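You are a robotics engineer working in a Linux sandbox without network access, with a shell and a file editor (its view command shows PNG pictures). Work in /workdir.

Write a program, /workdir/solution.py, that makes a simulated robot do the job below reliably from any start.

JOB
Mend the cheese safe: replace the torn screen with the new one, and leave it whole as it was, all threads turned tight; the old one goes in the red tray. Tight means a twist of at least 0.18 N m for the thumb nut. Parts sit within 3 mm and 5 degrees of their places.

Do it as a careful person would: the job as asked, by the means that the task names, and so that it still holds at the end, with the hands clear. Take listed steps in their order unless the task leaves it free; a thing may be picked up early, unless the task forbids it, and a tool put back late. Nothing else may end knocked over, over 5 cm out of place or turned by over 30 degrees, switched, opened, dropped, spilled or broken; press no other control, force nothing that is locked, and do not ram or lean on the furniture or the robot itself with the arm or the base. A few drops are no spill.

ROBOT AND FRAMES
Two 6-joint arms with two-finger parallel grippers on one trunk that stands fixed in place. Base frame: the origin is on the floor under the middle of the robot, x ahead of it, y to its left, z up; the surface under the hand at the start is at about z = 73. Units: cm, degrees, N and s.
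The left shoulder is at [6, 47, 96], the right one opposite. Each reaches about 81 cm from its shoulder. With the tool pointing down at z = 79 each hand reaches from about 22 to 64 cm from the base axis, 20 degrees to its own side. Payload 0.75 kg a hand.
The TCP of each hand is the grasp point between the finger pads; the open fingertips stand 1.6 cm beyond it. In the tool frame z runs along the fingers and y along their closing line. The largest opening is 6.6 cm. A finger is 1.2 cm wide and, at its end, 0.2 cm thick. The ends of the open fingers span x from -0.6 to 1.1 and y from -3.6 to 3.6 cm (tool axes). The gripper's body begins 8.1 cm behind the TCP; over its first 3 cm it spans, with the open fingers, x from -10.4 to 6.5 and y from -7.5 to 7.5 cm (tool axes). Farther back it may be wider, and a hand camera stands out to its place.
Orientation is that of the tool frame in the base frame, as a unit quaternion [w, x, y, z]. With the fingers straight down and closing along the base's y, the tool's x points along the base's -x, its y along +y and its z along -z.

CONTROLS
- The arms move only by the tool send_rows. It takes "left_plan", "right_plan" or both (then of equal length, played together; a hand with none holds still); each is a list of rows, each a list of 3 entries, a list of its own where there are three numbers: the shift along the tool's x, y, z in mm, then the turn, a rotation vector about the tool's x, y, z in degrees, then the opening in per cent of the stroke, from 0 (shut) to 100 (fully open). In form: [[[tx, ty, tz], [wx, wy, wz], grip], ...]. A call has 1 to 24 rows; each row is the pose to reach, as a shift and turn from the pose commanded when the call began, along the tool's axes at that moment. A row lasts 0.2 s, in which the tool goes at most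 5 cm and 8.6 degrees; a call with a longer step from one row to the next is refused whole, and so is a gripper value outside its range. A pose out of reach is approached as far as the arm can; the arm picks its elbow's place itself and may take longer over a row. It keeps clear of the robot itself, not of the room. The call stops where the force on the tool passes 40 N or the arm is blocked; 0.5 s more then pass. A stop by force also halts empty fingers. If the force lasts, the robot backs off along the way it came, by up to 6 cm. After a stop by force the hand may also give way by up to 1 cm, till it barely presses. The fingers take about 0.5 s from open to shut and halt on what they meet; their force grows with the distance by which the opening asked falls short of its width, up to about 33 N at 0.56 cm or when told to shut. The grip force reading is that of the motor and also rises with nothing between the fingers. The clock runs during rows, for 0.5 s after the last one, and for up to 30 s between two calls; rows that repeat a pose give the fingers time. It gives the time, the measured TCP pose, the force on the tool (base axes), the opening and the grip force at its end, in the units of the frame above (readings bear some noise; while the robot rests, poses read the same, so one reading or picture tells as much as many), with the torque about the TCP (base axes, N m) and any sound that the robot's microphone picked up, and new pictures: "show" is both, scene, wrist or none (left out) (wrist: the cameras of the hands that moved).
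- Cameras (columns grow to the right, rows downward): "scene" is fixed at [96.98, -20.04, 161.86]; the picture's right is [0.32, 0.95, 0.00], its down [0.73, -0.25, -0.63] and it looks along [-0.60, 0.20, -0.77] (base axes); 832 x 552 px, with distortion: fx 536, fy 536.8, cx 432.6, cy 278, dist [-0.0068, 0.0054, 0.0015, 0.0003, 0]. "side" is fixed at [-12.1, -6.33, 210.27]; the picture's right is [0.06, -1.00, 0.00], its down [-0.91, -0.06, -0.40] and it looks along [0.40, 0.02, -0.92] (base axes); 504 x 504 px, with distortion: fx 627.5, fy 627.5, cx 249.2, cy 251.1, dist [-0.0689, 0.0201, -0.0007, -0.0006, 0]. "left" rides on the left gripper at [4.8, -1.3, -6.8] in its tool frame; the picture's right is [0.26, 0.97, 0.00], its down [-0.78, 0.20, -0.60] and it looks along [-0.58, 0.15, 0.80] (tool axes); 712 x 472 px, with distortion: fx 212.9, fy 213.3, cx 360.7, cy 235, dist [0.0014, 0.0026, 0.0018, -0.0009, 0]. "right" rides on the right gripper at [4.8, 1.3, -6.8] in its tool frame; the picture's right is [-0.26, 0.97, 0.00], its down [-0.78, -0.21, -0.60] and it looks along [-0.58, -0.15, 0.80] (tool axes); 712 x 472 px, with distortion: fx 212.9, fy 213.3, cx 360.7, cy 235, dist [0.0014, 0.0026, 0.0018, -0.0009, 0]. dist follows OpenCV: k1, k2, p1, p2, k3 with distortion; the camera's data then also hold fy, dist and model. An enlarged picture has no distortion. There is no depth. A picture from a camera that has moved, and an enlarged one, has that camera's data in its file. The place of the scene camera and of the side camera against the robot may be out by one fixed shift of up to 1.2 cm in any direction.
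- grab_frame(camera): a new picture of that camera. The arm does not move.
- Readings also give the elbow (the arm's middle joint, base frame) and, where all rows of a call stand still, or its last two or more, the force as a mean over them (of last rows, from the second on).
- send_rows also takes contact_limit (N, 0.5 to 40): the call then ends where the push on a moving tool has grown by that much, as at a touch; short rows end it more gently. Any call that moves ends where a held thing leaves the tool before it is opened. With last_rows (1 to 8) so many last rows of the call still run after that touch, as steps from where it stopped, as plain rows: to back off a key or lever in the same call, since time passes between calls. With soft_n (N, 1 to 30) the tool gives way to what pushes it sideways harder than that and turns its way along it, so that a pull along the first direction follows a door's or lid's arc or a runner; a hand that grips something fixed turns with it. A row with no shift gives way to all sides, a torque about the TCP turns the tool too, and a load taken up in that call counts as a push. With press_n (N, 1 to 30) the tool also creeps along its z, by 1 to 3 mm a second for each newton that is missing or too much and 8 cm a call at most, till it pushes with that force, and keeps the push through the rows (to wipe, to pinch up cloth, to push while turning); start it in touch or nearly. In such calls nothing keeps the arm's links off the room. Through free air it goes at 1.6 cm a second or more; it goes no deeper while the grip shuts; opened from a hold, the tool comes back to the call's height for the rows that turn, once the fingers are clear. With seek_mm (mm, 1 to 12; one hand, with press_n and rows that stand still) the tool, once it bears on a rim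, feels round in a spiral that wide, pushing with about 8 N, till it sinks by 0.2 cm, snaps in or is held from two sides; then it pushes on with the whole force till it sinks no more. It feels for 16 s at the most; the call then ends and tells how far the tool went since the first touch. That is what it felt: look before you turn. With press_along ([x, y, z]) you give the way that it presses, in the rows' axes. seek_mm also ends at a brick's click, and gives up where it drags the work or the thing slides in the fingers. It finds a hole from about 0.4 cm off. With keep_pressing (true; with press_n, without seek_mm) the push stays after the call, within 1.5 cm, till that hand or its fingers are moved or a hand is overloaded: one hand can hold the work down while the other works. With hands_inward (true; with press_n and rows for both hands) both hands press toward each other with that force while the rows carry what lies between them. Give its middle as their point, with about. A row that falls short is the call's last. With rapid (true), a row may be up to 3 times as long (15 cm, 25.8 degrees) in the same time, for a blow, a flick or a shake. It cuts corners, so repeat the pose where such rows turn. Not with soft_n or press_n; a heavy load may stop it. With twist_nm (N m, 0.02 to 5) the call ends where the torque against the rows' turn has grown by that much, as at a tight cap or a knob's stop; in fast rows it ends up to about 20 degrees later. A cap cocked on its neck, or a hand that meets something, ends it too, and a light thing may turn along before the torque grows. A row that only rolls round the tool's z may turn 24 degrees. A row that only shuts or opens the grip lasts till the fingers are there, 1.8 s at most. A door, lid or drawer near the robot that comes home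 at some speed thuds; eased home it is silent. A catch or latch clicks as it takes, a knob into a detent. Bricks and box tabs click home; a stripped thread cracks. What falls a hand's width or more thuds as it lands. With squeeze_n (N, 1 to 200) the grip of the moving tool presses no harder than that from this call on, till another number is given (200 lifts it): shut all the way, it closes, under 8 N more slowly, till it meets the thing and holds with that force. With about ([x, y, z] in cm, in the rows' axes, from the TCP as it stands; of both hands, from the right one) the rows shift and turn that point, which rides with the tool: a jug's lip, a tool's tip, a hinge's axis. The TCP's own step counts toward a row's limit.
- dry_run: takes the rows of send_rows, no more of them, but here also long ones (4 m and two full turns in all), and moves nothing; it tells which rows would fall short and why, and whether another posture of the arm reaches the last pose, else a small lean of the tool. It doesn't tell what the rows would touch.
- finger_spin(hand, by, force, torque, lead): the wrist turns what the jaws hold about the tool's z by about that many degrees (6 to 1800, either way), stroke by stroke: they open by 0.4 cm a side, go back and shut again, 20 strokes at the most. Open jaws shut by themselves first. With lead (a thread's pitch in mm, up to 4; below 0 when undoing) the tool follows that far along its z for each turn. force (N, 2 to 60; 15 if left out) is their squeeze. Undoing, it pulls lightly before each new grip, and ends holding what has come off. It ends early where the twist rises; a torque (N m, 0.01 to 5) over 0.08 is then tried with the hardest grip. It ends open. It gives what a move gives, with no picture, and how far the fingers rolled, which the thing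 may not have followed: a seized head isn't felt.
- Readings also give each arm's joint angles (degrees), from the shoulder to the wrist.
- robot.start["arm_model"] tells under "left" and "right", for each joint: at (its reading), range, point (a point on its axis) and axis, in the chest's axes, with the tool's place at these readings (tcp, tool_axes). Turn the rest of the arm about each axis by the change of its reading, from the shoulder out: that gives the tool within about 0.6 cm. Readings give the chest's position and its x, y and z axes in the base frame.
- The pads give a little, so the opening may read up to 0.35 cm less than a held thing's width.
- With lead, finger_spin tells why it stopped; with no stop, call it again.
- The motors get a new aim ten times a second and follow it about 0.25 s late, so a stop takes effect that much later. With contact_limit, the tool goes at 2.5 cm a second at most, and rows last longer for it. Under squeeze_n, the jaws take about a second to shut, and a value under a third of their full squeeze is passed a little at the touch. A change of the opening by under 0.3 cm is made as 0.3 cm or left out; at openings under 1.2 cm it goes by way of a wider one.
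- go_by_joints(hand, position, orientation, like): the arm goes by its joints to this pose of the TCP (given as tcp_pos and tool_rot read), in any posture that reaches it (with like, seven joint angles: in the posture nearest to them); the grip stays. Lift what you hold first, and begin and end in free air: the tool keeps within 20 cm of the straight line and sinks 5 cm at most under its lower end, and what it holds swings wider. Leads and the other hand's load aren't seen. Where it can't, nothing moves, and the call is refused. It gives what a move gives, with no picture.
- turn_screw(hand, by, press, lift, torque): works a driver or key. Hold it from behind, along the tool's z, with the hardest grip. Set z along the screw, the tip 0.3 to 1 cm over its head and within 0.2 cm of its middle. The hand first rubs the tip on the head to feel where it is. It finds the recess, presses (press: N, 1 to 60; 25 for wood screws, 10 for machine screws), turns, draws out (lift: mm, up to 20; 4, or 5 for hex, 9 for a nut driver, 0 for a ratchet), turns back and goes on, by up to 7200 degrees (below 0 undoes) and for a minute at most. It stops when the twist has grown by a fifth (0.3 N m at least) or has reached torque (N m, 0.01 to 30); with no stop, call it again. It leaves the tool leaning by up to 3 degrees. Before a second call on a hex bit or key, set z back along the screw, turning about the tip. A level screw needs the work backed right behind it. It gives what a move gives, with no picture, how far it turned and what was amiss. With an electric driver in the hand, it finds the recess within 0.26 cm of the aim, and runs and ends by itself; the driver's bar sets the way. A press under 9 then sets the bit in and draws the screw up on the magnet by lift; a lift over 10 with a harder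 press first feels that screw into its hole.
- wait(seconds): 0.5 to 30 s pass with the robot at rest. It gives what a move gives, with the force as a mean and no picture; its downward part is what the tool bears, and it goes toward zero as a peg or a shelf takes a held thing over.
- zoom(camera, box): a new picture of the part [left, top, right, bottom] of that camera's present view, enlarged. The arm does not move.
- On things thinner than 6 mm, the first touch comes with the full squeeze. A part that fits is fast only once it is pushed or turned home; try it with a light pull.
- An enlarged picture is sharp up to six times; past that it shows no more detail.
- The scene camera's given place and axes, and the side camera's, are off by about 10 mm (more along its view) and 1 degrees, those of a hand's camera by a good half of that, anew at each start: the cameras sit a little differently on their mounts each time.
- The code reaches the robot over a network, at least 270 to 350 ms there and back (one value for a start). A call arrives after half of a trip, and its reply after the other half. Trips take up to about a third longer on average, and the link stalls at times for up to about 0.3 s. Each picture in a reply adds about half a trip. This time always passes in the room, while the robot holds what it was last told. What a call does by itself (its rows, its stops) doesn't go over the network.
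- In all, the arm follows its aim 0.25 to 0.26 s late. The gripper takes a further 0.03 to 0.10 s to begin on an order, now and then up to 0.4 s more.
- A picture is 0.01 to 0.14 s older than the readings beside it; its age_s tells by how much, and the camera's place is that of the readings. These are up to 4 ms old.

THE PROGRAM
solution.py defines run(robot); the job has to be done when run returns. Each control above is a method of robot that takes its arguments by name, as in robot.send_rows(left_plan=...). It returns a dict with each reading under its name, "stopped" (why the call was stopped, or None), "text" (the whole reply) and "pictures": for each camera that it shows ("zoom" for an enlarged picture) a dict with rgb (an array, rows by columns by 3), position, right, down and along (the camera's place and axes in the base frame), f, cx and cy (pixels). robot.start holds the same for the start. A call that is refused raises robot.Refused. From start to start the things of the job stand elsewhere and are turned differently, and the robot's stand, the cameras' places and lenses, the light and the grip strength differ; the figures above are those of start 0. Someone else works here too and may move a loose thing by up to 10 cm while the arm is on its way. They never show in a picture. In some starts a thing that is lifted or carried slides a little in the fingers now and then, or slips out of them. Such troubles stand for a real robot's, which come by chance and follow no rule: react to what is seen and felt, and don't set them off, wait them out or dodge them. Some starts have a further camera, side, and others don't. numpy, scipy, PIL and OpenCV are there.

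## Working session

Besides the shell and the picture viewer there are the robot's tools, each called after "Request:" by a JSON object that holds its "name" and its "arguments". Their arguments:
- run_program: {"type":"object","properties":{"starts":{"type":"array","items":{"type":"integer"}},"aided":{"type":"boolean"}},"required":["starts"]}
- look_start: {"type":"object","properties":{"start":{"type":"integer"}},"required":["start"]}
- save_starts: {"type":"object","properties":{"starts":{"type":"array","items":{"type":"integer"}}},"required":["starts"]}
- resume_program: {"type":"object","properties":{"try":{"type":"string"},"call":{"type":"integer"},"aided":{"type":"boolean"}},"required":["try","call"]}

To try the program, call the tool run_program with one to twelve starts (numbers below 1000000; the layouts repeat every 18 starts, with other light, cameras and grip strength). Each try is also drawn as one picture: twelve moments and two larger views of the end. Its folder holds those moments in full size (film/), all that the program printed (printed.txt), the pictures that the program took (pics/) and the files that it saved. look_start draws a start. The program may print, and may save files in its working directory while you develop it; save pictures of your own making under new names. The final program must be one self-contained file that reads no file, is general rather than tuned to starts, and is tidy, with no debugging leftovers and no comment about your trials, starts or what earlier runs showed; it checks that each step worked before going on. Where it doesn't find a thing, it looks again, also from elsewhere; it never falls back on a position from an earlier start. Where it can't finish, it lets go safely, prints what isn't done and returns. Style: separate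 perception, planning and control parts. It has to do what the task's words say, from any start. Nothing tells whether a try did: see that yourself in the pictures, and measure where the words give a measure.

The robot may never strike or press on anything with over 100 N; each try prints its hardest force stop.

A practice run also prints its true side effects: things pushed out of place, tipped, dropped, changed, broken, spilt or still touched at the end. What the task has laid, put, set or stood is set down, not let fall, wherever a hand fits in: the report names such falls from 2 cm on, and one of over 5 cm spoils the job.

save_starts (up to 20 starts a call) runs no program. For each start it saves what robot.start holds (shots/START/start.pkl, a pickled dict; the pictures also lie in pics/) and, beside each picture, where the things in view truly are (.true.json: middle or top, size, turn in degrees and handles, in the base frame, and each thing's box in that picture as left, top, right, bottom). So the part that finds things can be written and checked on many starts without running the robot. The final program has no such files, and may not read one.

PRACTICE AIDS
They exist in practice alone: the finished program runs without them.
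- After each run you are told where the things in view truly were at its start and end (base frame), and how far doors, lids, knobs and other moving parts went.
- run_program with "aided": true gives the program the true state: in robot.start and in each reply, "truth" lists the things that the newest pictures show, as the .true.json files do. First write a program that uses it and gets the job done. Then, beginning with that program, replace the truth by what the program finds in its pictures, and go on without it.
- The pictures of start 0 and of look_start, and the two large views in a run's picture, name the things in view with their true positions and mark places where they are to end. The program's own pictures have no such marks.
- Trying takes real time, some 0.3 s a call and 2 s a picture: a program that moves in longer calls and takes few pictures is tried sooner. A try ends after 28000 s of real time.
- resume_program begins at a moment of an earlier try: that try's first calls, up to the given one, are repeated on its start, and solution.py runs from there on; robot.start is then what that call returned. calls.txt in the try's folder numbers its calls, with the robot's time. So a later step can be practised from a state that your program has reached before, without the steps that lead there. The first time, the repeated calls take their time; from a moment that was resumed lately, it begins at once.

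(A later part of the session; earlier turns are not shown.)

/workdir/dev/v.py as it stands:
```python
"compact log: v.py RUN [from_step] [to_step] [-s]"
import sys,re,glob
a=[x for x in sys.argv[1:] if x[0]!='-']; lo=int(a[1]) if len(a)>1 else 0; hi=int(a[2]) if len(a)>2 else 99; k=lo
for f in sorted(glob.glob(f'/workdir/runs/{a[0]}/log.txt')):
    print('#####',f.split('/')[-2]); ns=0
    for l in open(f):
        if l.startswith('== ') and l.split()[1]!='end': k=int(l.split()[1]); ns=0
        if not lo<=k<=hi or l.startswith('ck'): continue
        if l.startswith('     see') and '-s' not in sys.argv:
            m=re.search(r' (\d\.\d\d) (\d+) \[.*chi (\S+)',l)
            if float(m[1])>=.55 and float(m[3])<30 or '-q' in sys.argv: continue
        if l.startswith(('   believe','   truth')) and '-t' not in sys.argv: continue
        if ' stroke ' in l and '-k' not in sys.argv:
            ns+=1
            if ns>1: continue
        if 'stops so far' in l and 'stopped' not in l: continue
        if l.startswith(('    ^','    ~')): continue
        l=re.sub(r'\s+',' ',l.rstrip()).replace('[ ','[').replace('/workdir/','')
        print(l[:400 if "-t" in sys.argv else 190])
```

Request:
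{"name": "run_program", "arguments": {"starts": [184,191,194,196,190,188,180,181,182,183,185,186], "aided": true}}

```text
start 184: the program ran to its end; ended at 1524 s after 702 calls; force stops 0; side effects: none; picture: runs/036_start184/film.png
truly, at the start (base frame, cm): cheese safe middle [40.3, 8.0, 81.8], turned -96.0 degrees; new screen middle [56.4, 15.2, 80.4], turned -88.0 degrees; fly screen middle [39.5, 0.6, 81.6], turned -6.0 degrees; fly screen middle [47.7, 7.2, 81.6], turned -96.0 degrees; fly screen middle [41.1, 15.4, 81.6], turned -6.0 degrees; safe roof middle [40.3, 8.0, 90.2], turned -96.0 degrees; thumb nut middle [33.5, 16.6, 90.0], turned -96.0 degrees; thumb nut middle [47.1, -0.6, 90.0], turned -96.0 degrees; torn screen middle [33.0, 8.8, 81.6], turned -96.0 degrees; scrap tray top [53.0, -28.4, 73.4], turned -106.0 degrees; screen holder middle [56.4, 15.2, 74.5], turned -88.0 degrees
truly, at the end (base frame, cm): cheese safe middle [40.3, 7.5, 81.8], turned -95.0 degrees; new screen middle [32.9, 8.2, 81.6], turned -95.0 degrees; fly screen middle [39.7, 0.2, 81.6], turned -5.0 degrees; fly screen middle [47.7, 6.9, 81.6], turned -95.0 degrees; fly screen middle [40.9, 14.9, 81.6], turned -5.0 degrees; safe roof middle [40.3, 7.5, 90.2], turned -95.0 degrees; thumb nut middle [33.2, 15.9, 90.0], turned 115.0 degrees; thumb nut middle [47.3, -0.9, 90.0], turned 76.0 degrees; torn screen middle [52.6, -28.2, 73.7], turned -16.0 degrees; scrap tray top [53.1, -28.4, 73.4], turned -106.0 degrees

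start 191: the program ran to its end; ended at 1437 s after 717 calls; force stops 0; side effects: none; picture: runs/036_start191/film.png
truly, at the start (base frame, cm): cheese safe middle [40.9, 3.5, 81.8], turned -114.0 degrees; new screen middle [48.1, 31.0, 80.4], turned -94.0 degrees; fly screen middle [37.8, -3.3, 81.6], turned -24.0 degrees; fly screen middle [47.6, 0.4, 81.6], turned -114.0 degrees; fly screen middle [43.9, 10.2, 81.6], turned -24.0 degrees; safe roof middle [40.9, 3.5, 90.2], turned -114.0 degrees; thumb nut middle [37.0, 13.7, 90.0], turned -114.0 degrees; thumb nut middle [44.7, -6.8, 90.0], turned -114.0 degrees; torn screen middle [34.1, 6.5, 81.6], turned -114.0 degrees; scrap tray top [40.5, -23.4, 73.4], turned -89.0 degrees; screen holder middle [48.1, 31.0, 74.5], turned -94.0 degrees; red tray middle [40.5, -23.4, 74.2], turned -89.0 degrees
truly, at the end (base frame, cm): cheese safe middle [40.1, 3.4, 81.8], turned -124.0 degrees; new screen middle [34.0, 7.5, 81.6], turned -124.0 degrees; fly screen middle [36.1, -2.7, 81.6], turned -34.0 degrees; fly screen middle [46.2, -0.7, 81.6], turned -124.0 degrees; fly screen middle [44.2, 9.6, 81.6], turned -34.0 degrees; safe roof middle [40.2, 3.4, 90.2], turned -124.0 degrees; thumb nut middle [38.0, 14.2, 90.0], turned 60.0 degrees; thumb nut middle [42.2, -7.3, 90.0], turned 26.0 degrees; torn screen middle [41.5, -23.6, 73.7], turned 1.0 degrees; scrap tray top [40.8, -23.4, 73.4], turned -89.0 degrees; screen holder middle [48.1, 31.0, 74.5], turned -94.0 degrees; red tray middle [40.8, -23.4, 74.2], turned -89.0 degrees

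start 194: the program ran to its end; ended at 1771 s after 725 calls; force stops 0; side effects: none; picture: runs/036_start194/film.png
truly, at the start (base frame, cm): cheese safe middle [39.7, 8.4, 81.8], turned -36.0 degrees; new screen middle [28.4, 30.8, 80.4], turned -37.0 degrees; fly screen middle [45.7, 4.0, 81.6], turned 54.0 degrees; fly screen middle [44.0, 14.3, 81.6], turned -36.0 degrees; fly screen middle [33.7, 12.7, 81.6], turned 54.0 degrees; safe roof middle [39.7, 8.4, 90.2], turned -36.0 degrees; thumb nut middle [28.8, 6.7, 90.0], turned -36.0 degrees; thumb nut middle [50.5, 10.0, 90.0], turned -36.0 degrees; torn screen middle [35.3, 2.4, 81.6], turned -36.0 degrees; scrap tray top [64.8, -14.4, 73.4], turned -43.0 degrees; screen holder middle [28.4, 30.8, 74.5], turned -37.0 degrees; red tray middle [64.8, -14.4, 74.2], turned -43.0 degrees
truly, at the end (base frame, cm): cheese safe middle [39.1, 9.6, 81.8], turned -35.0 degrees; new screen middle [34.9, 3.5, 81.6], turned -35.0 degrees; fly screen middle [45.2, 5.4, 81.6], turned 55.0 degrees; fly screen middle [43.3, 15.7, 81.6], turned -35.0 degrees; fly screen middle [33.0, 13.8, 81.6], turned 55.0 degrees; safe roof middle [39.0, 9.6, 90.2], turned -35.0 degrees; thumb nut middle [28.3, 7.6, 90.0], turned 120.0 degrees; thumb nut middle [49.9, 11.5, 90.0], turned 77.0 degrees; torn screen middle [65.3, -13.7, 73.7], turned 47.0 degrees; scrap tray top [65.0, -14.2, 73.4], turned -43.0 degrees; screen holder middle [28.4, 30.8, 74.5], turned -37.0 degrees

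start 196: the program ran to its end; ended at 249 s after 123 calls; force stops 3, the hardest at 45 N; side effects: safe roof is still touched; picture: runs/036_start196/film.png
truly, at the start (base frame, cm): cheese safe middle [42.5, 11.2, 81.8], turned -56.0 degrees; new screen middle [52.7, 38.9, 80.4], turned -65.0 degrees; fly screen middle [46.7, 5.1, 81.6], turned 34.0 degrees; fly screen middle [48.6, 15.3, 81.6], turned -56.0 degrees; fly screen middle [38.3, 17.3, 81.6], turned 34.0 degrees; safe roof middle [42.5, 11.2, 90.2], turned -56.0 degrees; thumb nut middle [31.7, 13.2, 90.0], turned -56.0 degrees; thumb nut middle [53.3, 9.2, 90.0], turned -56.0 degrees; torn screen middle [36.4, 7.0, 81.6], turned -56.0 degrees; scrap tray top [43.6, -19.1, 73.4], turned -126.0 degrees; red tray middle [43.6, -19.1, 74.2], turned -126.0 degrees; screen holder middle [52.7, 38.9, 74.5], turned -65.0 degrees
truly, at the end (base frame, cm): cheese safe middle [52.1, 41.0, 83.3], turned 74.0 degrees; new screen middle [50.6, 53.1, 80.5], turned -19.0 degrees; fly screen middle [54.1, 48.0, 84.6], turned 164.0 degrees; fly screen middle [45.0, 43.1, 83.2], turned 74.0 degrees; fly screen middle [50.2, 34.0, 81.7], turned 164.0 degrees; safe roof middle [51.7, 39.4, 91.5], turned 74.0 degrees; thumb nut middle [57.1, 30.0, 89.7], turned 74.0 degrees; thumb nut middle [46.4, 48.9, 92.9], turned 54.0 degrees; torn screen middle [59.3, 39.0, 83.1], turned 74.0 degrees; scrap tray top [43.6, -19.1, 73.4], turned -126.0 degrees; screen holder middle [50.4, 52.8, 74.5], turned -19.0 degrees; red tray middle [43.6, -19.1, 74.2], turned -126.0 degrees
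FAILED 2 take off the first nut Stopped('the left arm stopped in row 4 (left hand): the force on the tool passed its limit at 44 N (the readings are from after the stop); the commanded pose is now the measured one')

start 190: the program ran to its end; ended at 1530 s after 702 calls; force stops 0; side effects: none; picture: runs/036_start190/film.png
truly, at the start (base frame, cm): cheese safe middle [41.8, 6.5, 81.8], turned -125.0 degrees; new screen middle [52.7, 31.2, 80.4], turned -57.0 degrees; fly screen middle [37.6, 0.4, 81.6], turned -35.0 degrees; fly screen middle [47.9, 2.3, 81.6], turned -125.0 degrees; fly screen middle [46.1, 12.6, 81.6], turned -35.0 degrees; safe roof middle [41.8, 6.5, 90.2], turned -125.0 degrees; thumb nut middle [39.9, 17.3, 90.0], turned -125.0 degrees; thumb nut middle [43.8, -4.3, 90.0], turned -125.0 degrees; torn screen middle [35.8, 10.7, 81.6], turned -125.0 degrees; scrap tray top [54.5, -22.3, 73.4], turned -68.0 degrees; red tray middle [54.5, -22.3, 74.2], turned -68.0 degrees
truly, at the end (base frame, cm): cheese safe middle [41.7, 6.3, 81.8], turned -125.0 degrees; new screen middle [35.7, 10.6, 81.6], turned -125.0 degrees; fly screen middle [37.5, 0.3, 81.6], turned -35.0 degrees; fly screen middle [47.8, 2.1, 81.6], turned -125.0 degrees; fly screen middle [46.0, 12.5, 81.6], turned -35.0 degrees; safe roof middle [41.8, 6.3, 90.2], turned -125.0 degrees; thumb nut middle [39.9, 17.1, 90.0], turned 90.0 degrees; thumb nut middle [43.6, -4.5, 90.0], turned 68.0 degrees; torn screen middle [54.2, -22.3, 73.7], turned 112.0 degrees; scrap tray top [54.5, -22.2, 73.4], turned -68.0 degrees; screen holder middle [52.7, 31.2, 74.5], turned -56.0 degrees

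start 188: the program ran to its end; ended at 1405 s after 677 calls; force stops 0; side effects: none; picture: runs/036_start188/film.png
truly, at the start (base frame, cm): cheese safe middle [40.0, -1.0, 81.8], turned -115.0 degrees; new screen middle [46.1, 29.5, 80.4], turned -110.0 degrees; fly screen middle [36.8, -7.7, 81.6], turned -25.0 degrees; fly screen middle [46.6, -4.2, 81.6], turned -115.0 degrees; fly screen middle [43.1, 5.6, 81.6], turned -25.0 degrees; safe roof middle [40.0, -1.0, 90.2], turned -115.0 degrees; thumb nut middle [36.3, 9.3, 90.0], turned -115.0 degrees; thumb nut middle [43.6, -11.4, 90.0], turned -115.0 degrees; torn screen middle [33.3, 2.1, 81.6], turned -115.0 degrees; scrap tray top [36.9, -25.9, 73.4], turned -108.0 degrees; red tray middle [36.9, -25.9, 74.2], turned -108.0 degrees; screen holder middle [46.1, 29.5, 74.5], turned -110.0 degrees
truly, at the end (base frame, cm): cheese safe middle [39.3, -1.5, 81.8], turned -123.0 degrees; new screen middle [33.2, 2.6, 81.6], turned -123.0 degrees; fly screen middle [35.2, -7.7, 81.6], turned -33.0 degrees; fly screen middle [45.5, -5.5, 81.6], turned -123.0 degrees; fly screen middle [43.4, 4.7, 81.6], turned -33.0 degrees; safe roof middle [39.4, -1.5, 90.2], turned -124.0 degrees; thumb nut middle [37.1, 9.2, 90.0], turned 78.0 degrees; thumb nut middle [41.6, -12.2, 90.0], turned 26.0 degrees; torn screen middle [36.7, -26.2, 73.7], turned 72.0 degrees; scrap tray top [37.0, -25.6, 73.4], turned -108.0 degrees; red tray middle [37.0, -25.6, 74.2], turned -108.0 degrees; screen holder middle [46.0, 29.6, 74.5], turned -111.0 degrees

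start 180: the program ran to its end; ended at 2027 s after 1076 calls; force stops 0; side effects: none; picture: runs/036_start180/film.png
truly, at the start (base frame, cm): cheese safe middle [45.0, 12.9, 81.8], turned -84.0 degrees; new screen middle [61.1, 23.0, 80.4], turned -96.0 degrees; fly screen middle [45.7, 5.5, 81.6], turned 6.0 degrees; fly screen middle [52.3, 13.6, 81.6], turned -84.0 degrees; fly screen middle [44.2, 20.2, 81.6], turned 6.0 degrees; safe roof middle [45.0, 12.9, 90.2], turned -84.0 degrees; thumb nut middle [36.4, 19.7, 90.0], turned -84.0 degrees; thumb nut middle [53.5, 6.0, 90.0], turned -84.0 degrees; torn screen middle [37.6, 12.1, 81.6], turned -84.0 degrees; scrap tray top [55.4, -27.1, 73.4], turned 88.0 degrees; red tray middle [55.4, -27.1, 74.2], turned 88.0 degrees; screen holder middle [61.1, 23.0, 74.5], turned -96.0 degrees
truly, at the end (base frame, cm): cheese safe middle [45.8, 14.1, 81.8], turned -82.0 degrees; new screen middle [38.5, 13.0, 81.6], turned -82.0 degrees; fly screen middle [46.8, 6.7, 81.6], turned 8.0 degrees; fly screen middle [53.2, 15.0, 81.6], turned -82.0 degrees; fly screen middle [44.8, 21.4, 81.6], turned 8.0 degrees; safe roof middle [45.9, 14.0, 90.2], turned -82.0 degrees; thumb nut middle [37.1, 20.7, 90.0], turned 69.0 degrees; thumb nut middle [54.6, 7.4, 90.0], turned -23.0 degrees; torn screen middle [56.3, -27.1, 73.7], turned -2.0 degrees; scrap tray top [55.6, -27.1, 73.4], turned 88.0 degrees

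start 181: the program ran to its end; ended at 1720 s after 822 calls; force stops 0; side effects: none; picture: runs/036_start181/film.png
truly, at the start (base frame, cm): cheese safe middle [47.0, 7.0, 81.8], turned -87.0 degrees; new screen middle [54.6, 33.5, 80.4], turned -86.0 degrees; fly screen middle [47.4, -0.4, 81.6], turned 3.0 degrees; fly screen middle [54.4, 7.4, 81.6], turned -87.0 degrees; fly screen middle [46.7, 14.4, 81.6], turned 3.0 degrees; safe roof middle [47.0, 7.0, 90.2], turned -87.0 degrees; thumb nut middle [38.9, 14.4, 90.0], turned -87.0 degrees; thumb nut middle [55.2, -0.3, 90.0], turned -87.0 degrees; torn screen middle [39.6, 6.7, 81.6], turned -87.0 degrees; scrap tray top [57.3, -19.4, 73.4], turned -68.0 degrees; red tray middle [57.3, -19.4, 74.2], turned -68.0 degrees; screen holder middle [54.6, 33.5, 74.5], turned -86.0 degrees
truly, at the end (base frame, cm): cheese safe middle [48.0, 7.0, 81.8], turned -92.0 degrees; new screen middle [40.6, 7.3, 81.6], turned -92.0 degrees; fly screen middle [47.7, -0.4, 81.6], turned -2.0 degrees; fly screen middle [55.4, 6.8, 81.6], turned -92.0 degrees; fly screen middle [48.2, 14.4, 81.6], turned -2.0 degrees; safe roof middle [48.0, 6.9, 90.2], turned -92.0 degrees; thumb nut middle [40.5, 15.0, 90.0], turned 99.0 degrees; thumb nut middle [55.5, -1.0, 90.0], turned 1.0 degrees; torn screen middle [59.3, -18.8, 73.7], turned 22.0 degrees; scrap tray top [57.5, -19.3, 73.4], turned -68.0 degrees

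start 182: the program ran to its end; ended at 1656 s after 739 calls; force stops 0; side effects: none; picture: runs/036_start182/film.png
truly, at the start (base frame, cm): cheese safe middle [43.8, -1.4, 81.8], turned -92.0 degrees; new screen middle [56.6, 30.7, 80.4], turned -98.0 degrees; fly screen middle [43.6, -8.8, 81.6], turned -2.0 degrees; fly screen middle [51.2, -1.6, 81.6], turned -92.0 degrees; fly screen middle [44.0, 6.0, 81.6], turned -2.0 degrees; safe roof middle [43.8, -1.4, 90.2], turned -92.0 degrees; thumb nut middle [36.3, 6.6, 90.0], turned -92.0 degrees; thumb nut middle [51.3, -9.4, 90.0], turned -92.0 degrees; torn screen middle [36.4, -1.2, 81.6], turned -92.0 degrees; scrap tray top [45.5, -25.1, 73.4], turned -88.0 degrees; red tray middle [45.5, -25.1, 74.2], turned -88.0 degrees; screen holder middle [56.6, 30.7, 74.5], turned -98.0 degrees
truly, at the end (base frame, cm): cheese safe middle [44.9, -1.3, 81.8], turned -95.0 degrees; new screen middle [37.5, -0.6, 81.6], turned -95.0 degrees; fly screen middle [44.2, -8.7, 81.6], turned -5.0 degrees; fly screen middle [52.3, -2.0, 81.6], turned -95.0 degrees; fly screen middle [45.5, 6.1, 81.6], turned -5.0 degrees; safe roof middle [44.9, -1.3, 90.2], turned -95.0 degrees; thumb nut middle [37.8, 7.1, 90.0], turned 91.0 degrees; thumb nut middle [51.9, -9.7, 90.0], turned 111.0 degrees; torn screen middle [44.8, -25.1, 73.7], turned 2.0 degrees; scrap tray top [45.5, -25.1, 73.4], turned -88.0 degrees; red tray middle [45.5, -25.1, 74.2], turned -88.0 degrees

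start 183: the program ran to its end; ended at 1770 s after 927 calls; force stops 0; side effects: none; picture: runs/036_start183/film.png
truly, at the start (base frame, cm): cheese safe middle [45.1, -0.1, 81.8], turned -109.0 degrees; new screen middle [57.4, 27.0, 80.4], turned -122.0 degrees; fly screen middle [42.6, -7.1, 81.6], turned -19.0 degrees; fly screen middle [52.1, -2.5, 81.6], turned -109.0 degrees; fly screen middle [47.5, 6.9, 81.6], turned -19.0 degrees; safe roof middle [45.1, -0.1, 90.2], turned -109.0 degrees; thumb nut middle [40.2, 9.7, 90.0], turned -109.0 degrees; thumb nut middle [49.9, -10.0, 90.0], turned -109.0 degrees; torn screen middle [38.1, 2.3, 81.6], turned -109.0 degrees; scrap tray top [58.2, -24.0, 73.4], turned -99.0 degrees; screen holder middle [57.4, 27.0, 74.5], turned -122.0 degrees
truly, at the end (base frame, cm): cheese safe middle [42.9, -1.4, 81.8], turned -130.0 degrees; new screen middle [37.3, 3.5, 81.6], turned 50.0 degrees; fly screen middle [38.2, -7.1, 81.6], turned -40.0 degrees; fly screen middle [48.6, -6.1, 81.6], turned -130.0 degrees; fly screen middle [47.7, 4.3, 81.6], turned -40.0 degrees; safe roof middle [42.9, -1.3, 90.2], turned -130.0 degrees; thumb nut middle [42.0, 9.5, 90.0], turned 40.0 degrees; thumb nut middle [43.8, -12.3, 90.0], turned -158.0 degrees; torn screen middle [58.4, -24.1, 73.7], turned -9.0 degrees; scrap tray top [58.4, -24.0, 73.4], turned -99.0 degrees

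start 185: the program ran to its end; ended at 1639 s after 732 calls; force stops 0; side effects: none; picture: runs/036_start185/film.png
truly, at the start (base frame, cm): cheese safe middle [45.6, 6.7, 81.8], turned -106.0 degrees; new screen middle [63.7, 23.2, 80.4], turned -87.0 degrees; fly screen middle [43.5, -0.4, 81.6], turned -16.0 degrees; fly screen middle [52.7, 4.7, 81.6], turned -106.0 degrees; fly screen middle [47.6, 13.8, 81.6], turned -16.0 degrees; safe roof middle [45.6, 6.7, 90.2], turned -106.0 degrees; thumb nut middle [40.2, 16.3, 90.0], turned -106.0 degrees; thumb nut middle [50.9, -2.9, 90.0], turned -106.0 degrees; torn screen middle [38.5, 8.7, 81.6], turned -106.0 degrees; scrap tray top [50.0, -25.6, 73.4], turned -113.0 degrees; red tray middle [50.0, -25.6, 74.2], turned -113.0 degrees; screen holder middle [63.7, 23.2, 74.5], turned -87.0 degrees
truly, at the end (base frame, cm): cheese safe middle [46.0, 6.8, 81.8], turned -106.0 degrees; new screen middle [38.9, 8.8, 81.6], turned -106.0 degrees; fly screen middle [44.1, -0.4, 81.6], turned -15.0 degrees; fly screen middle [53.2, 4.8, 81.6], turned -106.0 degrees; fly screen middle [48.0, 13.9, 81.6], turned -16.0 degrees; safe roof middle [46.2, 6.8, 90.2], turned -106.0 degrees; thumb nut middle [40.7, 16.3, 90.0], turned 127.0 degrees; thumb nut middle [51.4, -2.8, 90.0], turned -20.0 degrees; torn screen middle [50.0, -26.2, 73.7], turned 67.0 degrees; scrap tray top [50.0, -25.5, 73.4], turned -113.0 degrees; red tray middle [50.0, -25.5, 74.2], turned -113.0 degrees

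start 186: the program ran to its end; ended at 1674 s after 777 calls; force stops 0; side effects: none; picture: runs/036_start186/film.png
truly, at the start (base frame, cm): cheese safe middle [40.5, 6.7, 81.8], turned -81.0 degrees; new screen middle [58.5, 30.3, 80.4], turned -95.0 degrees; fly screen middle [41.7, -0.6, 81.6], turned 9.0 degrees; fly screen middle [47.8, 7.9, 81.6], turned -81.0 degrees; fly screen middle [39.3, 14.0, 81.6], turned 9.0 degrees; safe roof middle [40.5, 6.7, 90.2], turned -81.0 degrees; thumb nut middle [31.6, 13.1, 90.0], turned -81.0 degrees; thumb nut middle [49.4, 0.3, 90.0], turned -81.0 degrees; torn screen middle [33.2, 5.5, 81.6], turned -81.0 degrees; scrap tray top [57.5, -24.1, 73.4], turned -86.0 degrees; red tray middle [57.5, -24.1, 74.2], turned -86.0 degrees
truly, at the end (base frame, cm): cheese safe middle [41.0, 5.8, 81.8], turned -75.0 degrees; new screen middle [33.8, 3.9, 81.6], turned -75.0 degrees; fly screen middle [42.9, -1.3, 81.6], turned 15.0 degrees; fly screen middle [48.1, 7.7, 81.6], turned -75.0 degrees; fly screen middle [39.0, 13.0, 81.6], turned 15.0 degrees; safe roof middle [41.1, 5.8, 90.2], turned -75.0 degrees; thumb nut middle [31.5, 11.3, 90.0], turned 91.0 degrees; thumb nut middle [50.5, 0.4, 90.0], turned -30.0 degrees; torn screen middle [57.2, -24.1, 73.7], turned 4.0 degrees; scrap tray top [57.7, -24.1, 73.4], turned -86.0 degrees
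```

```bash
cd /workdir && python dev/v.py 036_start196 0 2 -k -t | tail -80
```

```text
 see 76 right first nut 0.00 0 [0. -0. 0. -0. -0. -0.] chi 0.0
 see 78 right first nut 0.00 0 [0. -0. -0. -0. -0. -0.] chi 0.0
 see 78 right first nut 0.00 0 [0. -0. -0. -0. -0. -0.] chi 0.0
 see 79 right first nut 0.00 0 [-0. -0. -0. 0. -0. -0.] chi 0.0
 see 79 right first nut 0.00 0 [-0. -0. -0. -0. -0. -0.] chi 0.0
n80 t157.1 stroke first nut 0.0 [-0.04 0.11 0. ] -0.1 [-17.3 -15.4 -2. ] 0.0
n80 t157.1 SETBACK Moved('the first nut is not where it was')
 see 87 left safe 0.31 88 [-0.08 0.06 0.02 0.01 -0.05 0.17] chi 0.1
 see 87 left safe 0.29 79 [0.05 -0.11 0.4 -0.42 -0.48 -2.99] chi 10.6
 see 87 left safe 0.27 85 [0.2 -0.14 0.03 0.01 -0.07 -2.03] chi 0.3
 see 87 left safe 0.31 92 [-0.12 -0.04 0.22 -0.16 -0.35 -1.49] chi 3.3
 see 87 left safe 0.96 265 [-0.04 -0.05 0. -0.05 -0.08 30.24] chi 36.7
 see 87 left safe 0.31 88 [-0.25 0.2 0.03 0.02 -0.07 1.45] chi 0.3
n89 t182.4 found safe table [43.13 10.94 73.01 0. 0. -55.98] 0.0
 see 91 left first nut 0.00 0 [-0. -0. 0. 0. -0. -0.] chi 0.0
 see 93 left first nut 0.00 0 [-0. -0. 0. 0. -0. -0.] chi 0.0
 see 95 left first nut 0.54 21 [-0.34 1.88 -1.07 -12.23 -5.37 -0.42] chi 3.2
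 see 95 left first nut 0.51 21 [-0.61 -2.74 0.5 -11.41 -1.55 0.97] chi 3.7
 see 95 left first nut 0.00 0 [-0. -0. 0. 0. -0. -0.] chi 0.0
 see 95 left first nut 0.00 0 [0. -0. -0. -0. -0. 0.] chi 0.0
 see 95 left first nut 0.00 0 [0. -0. -0. -0. -0. -0.] chi 0.0
 see 95 left first nut 0.00 0 [-0. 0. -0. 0. 0. -0.] chi 0.0
 see 95 left first nut 0.00 0 [-0. 0. -0. 0. 0. -0.] chi 0.0
 see 95 left first nut 0.00 0 [-0. 0. -0. -0. -0. -0.] chi 0.0
 see 95 left first nut 0.00 0 [-0. 0. 0. -0. -0. -0.] chi 0.0
 see 95 left first nut 0.00 0 [-0. -0. 0. 0. -0. 0.] chi 0.0
 see 95 left first nut 0.00 0 [-0. -0. -0. 0. -0. 0.] chi 0.0
 see 95 left first nut 0.00 0 [-0. -0. -0. -0. 0. 0.] chi 0.0
 see 95 left first nut 0.00 0 [-0. -0. -0. 0. -0. -0.] chi 0.0
 see 95 left first nut 0.00 0 [-0. 0. -0. -0. -0. 0.] chi 0.0
 see 95 left first nut 0.00 0 [-0. 0. -0. -0. -0. 0.] chi 0.0
 see 95 left first nut 0.00 0 [0. 0. 0. -0. 0. 0.] chi 0.0
 see 95 left first nut 0.20 11 [2.67 2.15 2.3 -0.99 1.61 -0.33] chi 4.4
 see 95 left first nut 0.00 0 [0. -0. 0. 0. 0. 0.] chi 0.0
 see 95 left first nut 0.00 0 [-0. -0. -0. 0. -0. 0.] chi 0.0
 see 95 left first nut 0.00 0 [-0. -0. -0. 0. -0. -0.] chi 0.0
 see 97 left first nut 0.49 20 [-0.14 0.4 0.02 -0.18 2.14 0.79] chi 0.1
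 see 97 left first nut 0.42 19 [-0.36 0.46 -0.02 20.6 -2.74 -0.3 ] chi 3.5
 see 97 left first nut 0.48 22 [-0.2 -0.04 -0.44 15.14 0.25 0.39] chi 1.8
n97 t206.6 found first nut table [53.74 8.69 89.34 0. 0. -89.32] 0.0
n97 t206.6 right first nut left 0 18 0.0 0.0
n106 t224.0 grasp first nut left 2.48 33.2
 !! call 115 send_rows {'stopped': 'stopped in row 2 (left hand): the force on the tool passed its limit at 40 N (the readings are from after the stop); the commanded pose is now the measured one'}
n115 t233.7 SETBACK Stopped('the left arm stopped in row 2 (left hand): the force on the tool passed its limit at 40 N (the readings are from after the stop); the commanded pose is now the measured one')
n117 t235.0 park first nut [46. 55. 73.02]
 !! call 118 send_rows {'stopped': 'stopped in row 18 (left hand): the held thing left the tool; the commanded pose is now the measured one'}
n118 t241.1 SETBACK Stopped('the left arm stopped in row 18 (left hand): the held thing left the tool; the commanded pose is now the measured one')
 !! call 120 send_rows {'stopped': 'stopped in row 6 (left hand): the force on the tool passed its limit at 45 N (the readings are from after the stop); the commanded pose is now the measured one'}
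n120 t244.3 SETBACK Stopped('the left arm stopped in row 6 (left hand): the force on the tool passed its limit at 45 N (the readings are from after the stop); the commanded pose is now the measured one')
 !! call 122 send_rows {'stopped': 'stopped in row 4 (left hand): the force on the tool passed its limit at 44 N (the readings are from after the stop); the commanded pose is now the measured one'}
n122 t247.1 SETBACK Stopped('the left arm stopped in row 4 (left hand): the force on the tool passed its limit at 44 N (the readings are from after the stop); the commanded pose is now the measured one')
Traceback (most recent call last):
 File "dev/harness.py", line 110, in play
 try: job.attempt(step,*args) if hasattr(job,'attempt') else step(*args)
 ~~~~~~~~~~~^^^^^^^^^^^^
 File "src/i_job.py", line 51, in attempt
 self.find_again(name)
 File "src/i_job.py", line 103, in find_again
 self.find_near(name, inv(world.pose("table")) @ last)
 File "src/i_job.py", line 116, in find_near
 self.find(name, ROOFED_SAFE if roofed else shape, areas, spread, [footing(last, shape, level)])
 File "src/h_crew.py", line 66, in find
 if any(self.inspect(name, place, spread) for place in hints):
 ~~~^^^^^^^^^^^^^^^^^^^^^^^^^^^^^^^^^^^^^^^^^^^^^^^^^^^^^^
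 File "src/h_crew.py", line 66, in <genexpr>
 if any(self.inspect(name, place, spread) for place in hints):
 ~~~~~~~~~~~~^^^^^^^^^^^^^^^^^^^^^
 File "src/h_crew.py", line 95, in inspect
 for picture in self.views(name):
 ~~~~~~~~~~^^^^^^
 File "src/h_crew.py", line 86, in views
 picture = self.regard(side, middle, distance + half, bearings=bearings, leans=leans)
 File "src/h_crew.py", line 53, in regard
 self.arms[side].follow(path)
 File "src/g_control.py", line 127, in follow
 self.send(self.commands_for(poses), **options)
 File "src/g_control.py", line 95, in send
 raise Stopped(f"the {self.side} arm {self.reply['stopped']}")
core.Stopped: the left arm stopped in row 4 (left hand): the force on the tool passed its limit at 44 N (the readings are from after the stop); the commanded pose is now the measured one
```

View /workdir/runs/036_start196/film.png

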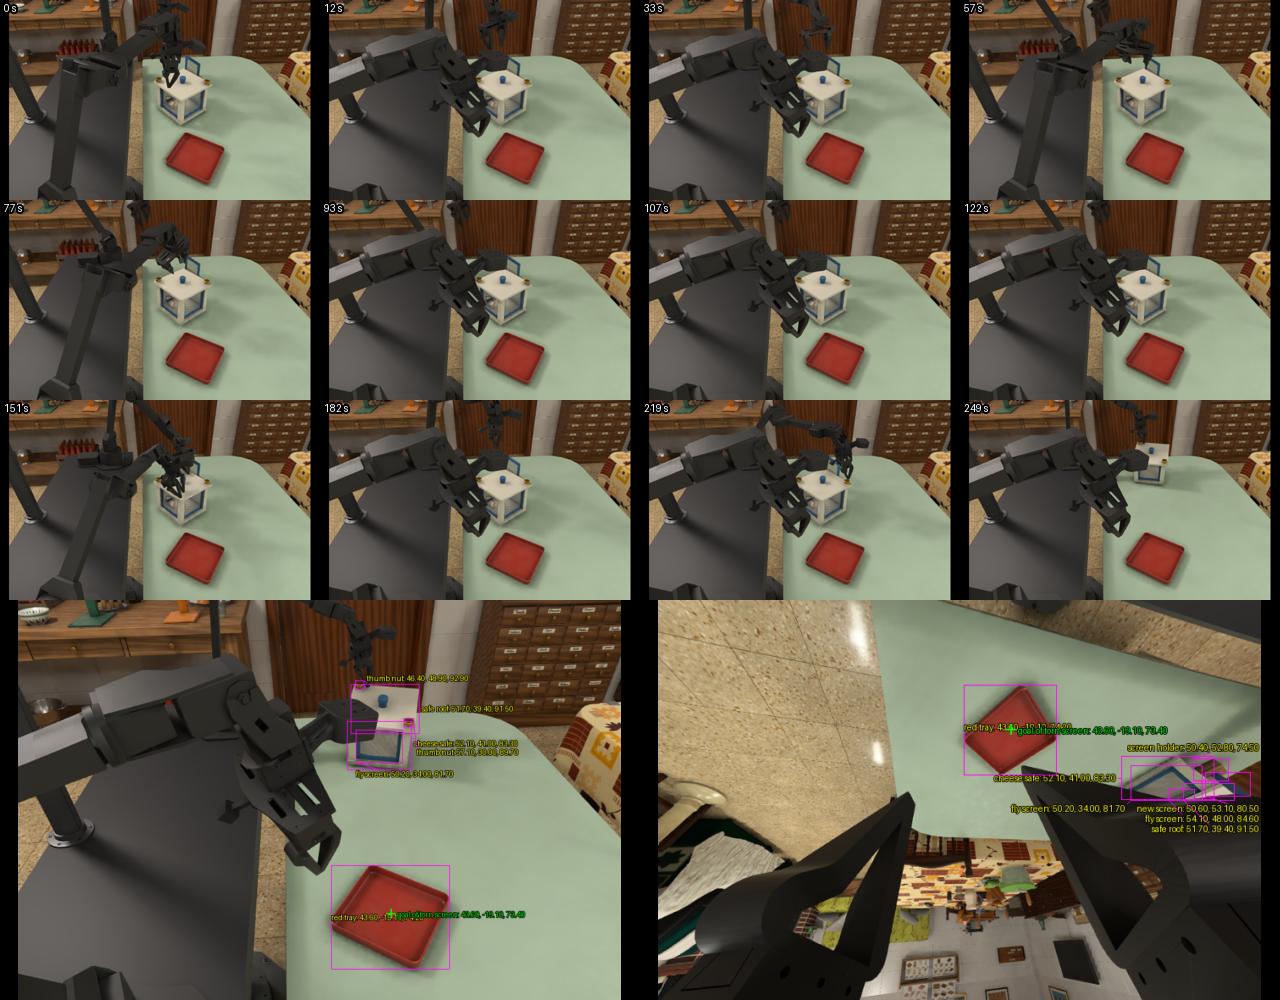

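```bash
cd /workdir && python dev/v.py 036_start196 0 2 -k -t -s | head -150 | cut -c1-130
```

```text
##### 036_start196
== 0 find the safe n0 t0.0 real 0
 see 8 left safe 0.78 263 [0.26 -0.32 -0.15 -1.47 1.99 0.66] chi 4.6
 see 10 left safe 0.76 261 [-0.18 0.32 0.13 0.39 -0.18 0.26] chi 2.3
 see 12 left left 0.98 64 [0.01 0.18 0.17 0.01 -0. -0.03] chi 1.2
 see 12 left safe 0.69 251 [-0.06 -0.21 -0.09 -0.35 0.14 -0.29] chi 1.8
 see 14 left safe 0.72 242 [-0.1 -0.03 0.03 -0.05 0.18 0.09] chi 0.9
 see 16 left safe 0.75 277 [-0.54 0.17 -0.07 0.26 0.68 0.06] chi 4.7
 see 18 left left 1.00 65 [0. 0. -0. -0.01 0. 0.03] chi 0.1
 see 18 left safe 0.72 276 [-0.07 -0.31 -0.06 -0.19 0.1 -0.38] chi 3.2
 see 20 left safe 0.82 236 [0.15 0.18 0.05 0.2 -0.15 -0.03] chi 1.5
 see 22 left safe 0.80 289 [-0.08 0.29 -0.03 0.3 0.13 0.06] chi 2.5
 see 24 left safe 0.75 294 [0.05 -0.14 -0.04 -0.12 -0.03 -0.07] chi 1.3
 see 27 right right 0.95 58 [-1.01 -0.2 0.43 -0.05 -0.07 0.08] chi 4.7
 see 27 right safe 0.73 288 [-0.4 -0.85 -0.1 0.1 0.22 -1. ] chi 1.2
 see 29 right safe 0.69 268 [0.03 -0.01 -0.04 -0.03 -0.08 -0.07] chi 0.2
 see 31 right safe 0.79 323 [0.45 -0.07 -0.07 -0.1 -0.63 -0.31] chi 2.7
 see 33 right right 0.95 58 [0.01 0.01 -0.01 -0.02 0.01 0.03] chi 0.2
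 see 33 right safe 0.74 302 [0.02 0.07 0.03 0.16 0.03 -0.04] chi 0.7
 see 35 right safe 0.78 286 [-0.12 -0.1 -0.02 -0.1 0.11 0.1 ] chi 0.5
 see 37 right safe 0.79 302 [-0. -0.14 -0.04 -0.2 0.08 0.1 ] chi 1.7
 see 39 right safe 0.74 322 [-0.03 0.05 0.03 0.07 0.05 -0.01] chi 0.1
 see 41 side safe 0.70 285 [-1.99 -0.8 1.01 0.04 0.14 -0.12] chi 4.3
 see 42 scene safe 0.72 271 [-0.54 -1.1 0.65 0.41 -0.17 0.96] chi 2.1
 believe [safe [43.04 10.92 73.11] -56] [first nut [40.96 0.16 89.31] -56] [second nut [45.13 21.68 89.31] -56]
 truth [cheese safe [42.5, 11.2, 81.8] -56.0 0] [new screen [52.7, 38.9, 80.4] -65.0 0] [safe roof [42.5, 11.2, 90.2] -56.0 0] [th
== 1 find the new screen and the tray n42 t91.8 real 94
 see 48 left holder 0.93 162 [-0.15 0.64 -0.04 0.06 0.01 -0.4 ] chi 0.2
 see 50 left holder 0.93 164 [0.1 0.06 -0.02 0.05 -0.05 0.03] chi 0.5
 see 57 right tray 1.00 134 [-0.61 -0.86 -0.06 0.05 0.15 -1.06] chi 1.2
 see 59 right tray 1.00 148 [-0.15 -0.06 0.02 0.02 0.1 0.11] chi 1.1
 see 61 side tray 0.99 86 [-0.21 0.24 -0. 0.18 0.08 -0.01] chi 4.0
 see 61 side holder 0.95 79 [-0.18 0.03 -0.06 -0.02 0.05 0.02] chi 3.3
 see 61 side new screen 0.69 84 [-0. 0.03 -0.02 -0. 0.06 -0.04] chi 0.1
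 see 62 scene tray 0.97 150 [0.14 -0.26 0.21 -0.15 -0.05 0.03] chi 1.7
 see 62 scene holder 0.00 0 [0. 0. 0. 0. -0. -0.] chi 0.0
 see 62 scene new screen 0.95 77 [-0.02 0.01 -0.01 -0. 0.02 0.03] chi 0.1
 believe [safe [43.07 10.94 73.08] -56] [first nut [40.97 0.19 89.28] -56] [second nut [45.17 21.7 89.28] -56] [holder [53.55 38.5
 truth [cheese safe [42.5, 11.2, 81.8] -56.0 0] [new screen [52.7, 38.9, 80.4] -65.0 0] [safe roof [42.5, 11.2, 90.2] -56.0 0] [th
== 2 take off the first nut n66 t120.0 real 136
n66 t120.0 plan right 30 -24.53 131.47
 see 69 left safe 0.86 271 [0.02 -0.35 0.05 -0.2 -0.06 -0.39] chi 2.9
 see 74 right safe 0.88 292 [-0.02 0.19 0.05 0.05 0.03 0.13] chi 1.0
 see 74 right first nut 0.00 0 [0. -0. 0. -0. -0. -0.] chi 0.0
 see 74 right safe 0.88 292 [-0.01 0.18 0.05 0.03 0.01 0.13] chi 0.1
 see 74 right first nut 0.00 0 [0. -0. 0. -0. -0. -0.] chi 0.0
 see 76 right safe 0.78 248 [0.01 0.02 0.03 0.02 0.02 -0.04] chi 0.1
 see 76 right first nut 0.00 0 [0. -0. 0. -0. -0. -0.] chi 0.0
 see 76 right safe 0.78 248 [0.01 0.02 0.03 0.02 0.03 -0.04] chi 0.0
 see 76 right first nut 0.00 0 [0. -0. 0. -0. -0. -0.] chi 0.0
 see 78 right safe 0.86 266 [-0.02 -0.01 -0. 0.04 0.01 -0.04] chi 0.2
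 see 78 right first nut 0.00 0 [0. -0. -0. -0. -0. -0.] chi 0.0
 see 78 right safe 0.86 266 [-0.03 0.01 -0.01 0.08 0.07 -0.04] chi 0.1
 see 78 right first nut 0.00 0 [0. -0. -0. -0. -0. -0.] chi 0.0
 see 79 right safe 0.80 168 [0.08 0.12 0.03 0.17 0.08 -0.17] chi 1.1
 see 79 right first nut 0.00 0 [-0. -0. -0. 0. -0. -0.] chi 0.0
 see 79 right safe 0.81 195 [0.07 0.14 0.03 0.22 0.11 -0.15] chi 0.2
 see 79 right first nut 0.00 0 [-0. -0. -0. -0. -0. -0.] chi 0.0
n80 t157.1 stroke first nut 0.0 [-0.04 0.11 0. ] -0.1 [-17.3 -15.4 -2. ] 0.0
n80 t157.1 SETBACK Moved('the first nut is not where it was')
 see 87 left safe 0.31 88 [-0.08 0.06 0.02 0.01 -0.05 0.17] chi 0.1
 see 87 left safe 0.29 79 [0.05 -0.11 0.4 -0.42 -0.48 -2.99] chi 10.6
 see 87 left safe 0.27 85 [0.2 -0.14 0.03 0.01 -0.07 -2.03] chi 0.3
 see 87 left safe 0.96 267 [0.03 -0.13 0. -0.04 0.05 13.99] chi 7.9
 see 87 left safe 0.96 267 [0.13 -0.04 0. -0.05 -0.03 -16.01] chi 10.3
 see 87 left safe 0.96 267 [-0.01 -0.13 0. -0.03 0.05 -1.01] chi 0.1
 see 87 left safe 0.96 267 [-0.07 -0.02 0. -0.05 -0.03 0.24] chi 0.1
 see 87 left safe 0.96 267 [-0.07 0. 0. -0.04 -0.03 -14.76] chi 8.8
 see 87 left safe 0.96 267 [-0.06 -0.04 0. -0.05 -0.04 15.24] chi 9.4
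 see 87 left safe 0.31 92 [-0.12 -0.04 0.22 -0.16 -0.35 -1.49] chi 3.3
 see 87 left safe 0.96 265 [-0.04 -0.05 0. -0.05 -0.08 30.24] chi 36.7
 see 87 left safe 0.31 88 [-0.25 0.2 0.03 0.02 -0.07 1.45] chi 0.3
 see 89 left safe 0.95 258 [0.1 0.1 0.04 0.05 -0.1 0.04] chi 0.4
n89 t182.4 found safe table [43.13 10.94 73.01 0. 0. -55.98] 0.0
 see 91 left first nut 0.00 0 [-0. -0. 0. 0. -0. -0.] chi 0.0
 see 93 left first nut 0.00 0 [-0. -0. 0. 0. -0. -0.] chi 0.0
 see 95 left first nut 0.95 37 [-0.79 3.2 0.34 -1.98 -0.28 -0.53] chi 3.1
 see 95 left first nut 0.68 28 [0.77 3.31 -0.68 -5.99 1.03 0.9 ] chi 4.9
 see 95 left first nut 0.54 21 [-0.34 1.88 -1.07 -12.23 -5.37 -0.42] chi 3.2
 see 95 left first nut 0.64 25 [0.04 2.76 1.7 -6.21 1.6 -1.18] chi 3.1
 see 95 left first nut 0.74 29 [0.25 0.72 3.22 -4.76 0.62 -0.74] chi 3.1
 see 95 left first nut 0.60 27 [-0.04 -1.48 2.69 7.54 -3.25 0.35] chi 3.1
 see 95 left first nut 0.51 21 [-0.61 -2.74 0.5 -11.41 -1.55 0.97] chi 3.7
 see 95 left first nut 0.75 21 [0.05 -3.29 -1.93 -12.09 1.36 0.59] chi 4.3
 see 95 left first nut 0.80 20 [0.14 -0.7 -3.69 4.62 1.39 -0.65] chi 3.8
 see 95 left first nut 0.69 18 [0.02 2.07 -2.93 11.36 0.58 -0.28] chi 3.9
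 see 95 left first nut 0.62 23 [-0.55 3.25 -0.44 6.55 -6.16 -2.6 ] chi 3.7
 see 95 left first nut 0.82 32 [0.97 2.32 1.44 -22.48 5.68 8.25] chi 7.9
 see 95 left first nut 0.90 35 [1.83 0.75 2.33 -2.17 10.99 0. ] chi 4.3
 see 95 left first nut 0.64 28 [1.76 -1.48 2.01 -0.86 -6.34 0.56] chi 3.2
 see 95 left first nut 0.62 24 [0.49 -3.15 0.65 -6.3 -4.04 3.97] chi 3.3
 see 95 left first nut 0.79 22 [-1.37 -3.1 -1.43 1.09 -2.66 1.93] chi 3.5
 see 95 left first nut 0.80 20 [-2.29 -0.79 -2.33 0.31 -0.07 0.49] chi 2.8
 see 95 left first nut 0.75 21 [-2.17 1.94 -2.11 -1. -3.3 -0.27] chi 3.4
 see 95 left first nut 0.00 0 [-0. -0. 0. 0. -0. -0.] chi 0.0
 see 95 left first nut 0.00 0 [0. -0. -0. -0. -0. 0.] chi 0.0
 see 95 left first nut 0.00 0 [0. -0. -0. -0. -0. -0.] chi 0.0
 see 95 left first nut 0.00 0 [-0. 0. -0. 0. 0. -0.] chi 0.0
 see 95 left first nut 0.00 0 [-0. 0. -0. 0. 0. -0.] chi 0.0
 see 95 left first nut 0.00 0 [-0. 0. -0. -0. -0. -0.] chi 0.0
 see 95 left first nut 0.00 0 [-0. 0. 0. -0. -0. -0.] chi 0.0
 see 95 left first nut 0.00 0 [-0. -0. 0. 0. -0. 0.] chi 0.0
 see 95 left first nut 0.00 0 [-0. -0. -0. 0. -0. 0.] chi 0.0
 see 95 left first nut 0.00 0 [-0. -0. -0. -0. 0. 0.] chi 0.0
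 see 95 left first nut 0.00 0 [-0. -0. -0. 0. -0. -0.] chi 0.0
 see 95 left first nut 0.00 0 [-0. 0. -0. -0. -0. 0.] chi 0.0
 see 95 left first nut 0.00 0 [-0. 0. -0. -0. -0. 0.] chi 0.0
 see 95 left first nut 0.00 0 [0. 0. 0. -0. 0. 0.] chi 0.0
 see 95 left first nut 0.20 11 [2.67 2.15 2.3 -0.99 1.61 -0.33] chi 4.4
 see 95 left first nut 0.00 0 [0. -0. 0. 0. 0. 0.] chi 0.0
 see 95 left first nut 0.00 0 [-0. -0. -0. 0. -0. 0.] chi 0.0
 see 95 left first nut 0.00 0 [-0. -0. -0. 0. -0. -0.] chi 0.0
 see 97 left first nut 0.68 23 [0.13 0.36 0.1 0.89 -0.18 -0.6 ] chi 1.7
 see 97 left first nut 0.79 30 [0.11 0.54 0.13 -2.85 -0.49 1.2 ] chi 0.3
 see 97 left first nut 0.49 20 [-0.14 0.4 0.02 -0.18 2.14 0.79] chi 0.1
 see 97 left first nut 0.42 19 [-0.36 0.46 -0.02 20.6 -2.74 -0.3 ] chi 3.5
 see 97 left first nut 0.63 29 [-0.4 -0.1 0.21 -3.94 2.77 0.54] chi 0.6
 see 97 left first nut 0.67 29 [0.08 -0.16 0.28 -2.24 0.34 0.4 ] chi 0.1
 see 97 left first nut 0.58 26 [-0.08 -0.39 0.16 0.24 1.47 -0.03] chi 0.1
 see 97 left first nut 0.48 22 [-0.2 -0.04 -0.44 15.14 0.25 0.39] chi 1.8
 see 97 left first nut 0.56 23 [-0.13 -0.2 -0.31 -5.48 -4.56 -0.12] chi 0.7
 see 97 left first nut 0.70 19 [0.05 0.11 -0.77 -0.49 1.08 -0.25] chi 0.2
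 see 97 left first nut 0.57 21 [0.08 0.53 -0.21 6.3 -0.87 -0.36] chi 0.3
 see 97 left first nut 0.59 22 [-0.16 0.17 0.43 4.7 -2.32 -0.84] chi 0.8
 see 97 left first nut 0.58 28 [0.36 0.02 0.24 -6.07 -6.22 2.44] chi 1.0
 see 97 left first nut 0.67 32 [0.43 -0.14 0.21 -0.68 -11.83 0.37] chi 2.3
 see 97 left first nut 0.69 33 [0.22 -0.48 0.13 -4.28 -2.77 1.63] chi 0.4
 see 97 left first nut 0.57 25 [0.11 -0.32 -0.31 8.12 -3.18 -3.92] chi 1.0
 see 97 left first nut 0.67 20 [-0.31 -0.59 -0.5 -3.6 -0.52 1.83] chi 0.3
 see 97 left first nut 0.73 22 [-0.42 0.14 -0.66 4.2 -0.88 -2.81] chi 0.4
 see 97 left first nut 0.62 18 [-0.28 0.57 -0.38 -0.07 0.28 -0.06] chi 0.2
n97 t206.6 found first nut table [53.74 8.69 89.34 0. 0. -89.32] 0.0
n97 t206.6 right first nut left 0 18 0.0 0.0
 see 100 left first nut 1.00 30 [-0.01 0.1 0.01 -0.01 -0.01 0.01] chi 0.1
 see 102 left first nut 0.95 76 [0.03 0.02 -0.01 -0.04 -0.03 -0.07] chi 0.1
 see 104 left first nut 0.90 76 [0.01 -0.03 -0.02 -0.07 -0. -0.07] chi 0.1
n106 t224.0 grasp first nut left 2.48 33.2
 see 107 left first nut 0.88 69 [-0.04 -0.02 -0.05 -0.06 0.07 -0.01] chi 0.1
 see 114 left first nut 0.89 67 [0.01 -0.02 -0.01 2.02 -0.01 -0. ] chi 0.8
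 !! call 115 send_rows {'stopped': 'stopped in row 2 (left hand): the force on the tool passed its limit at 40 N (the readings are
n115 t233.7 SETBACK Stopped('the left arm stopped in row 2 (left hand): the force on the tool passed its limit at 40 N (the readin
 see 117 left first nut 0.92 65 [0.01 0.02 0.02 1.9 -0.02 0. ] chi 0.7
n117 t235.0 park first nut [46. 55. 73.02]
 !! call 118 send_rows {'stopped': 'stopped in row 18 (left hand): the held thing left the tool; the commanded pose is now the mea
n118 t241.1 SETBACK Stopped('the left arm stopped in row 18 (left hand): the held thing left the tool; the commanded pose is now t
 !! call 120 send_rows {'stopped': 'stopped in row 6 (left hand): the force on the tool passed its limit at 45 N (the readings are
n120 t244.3 SETBACK Stopped('the left arm stopped in row 6 (left hand): the force on the tool passed its limit at 45 N (the readin
 !! call 122 send_rows {'stopped': 'stopped in row 4 (left hand): the force on the tool passed its limit at 44 N (the readings are
n122 t247.1 SETBACK Stopped('the left arm stopped in row 4 (left hand): the force on the tool passed its limit at 44 N (the readin
Traceback (most recent call last):
```

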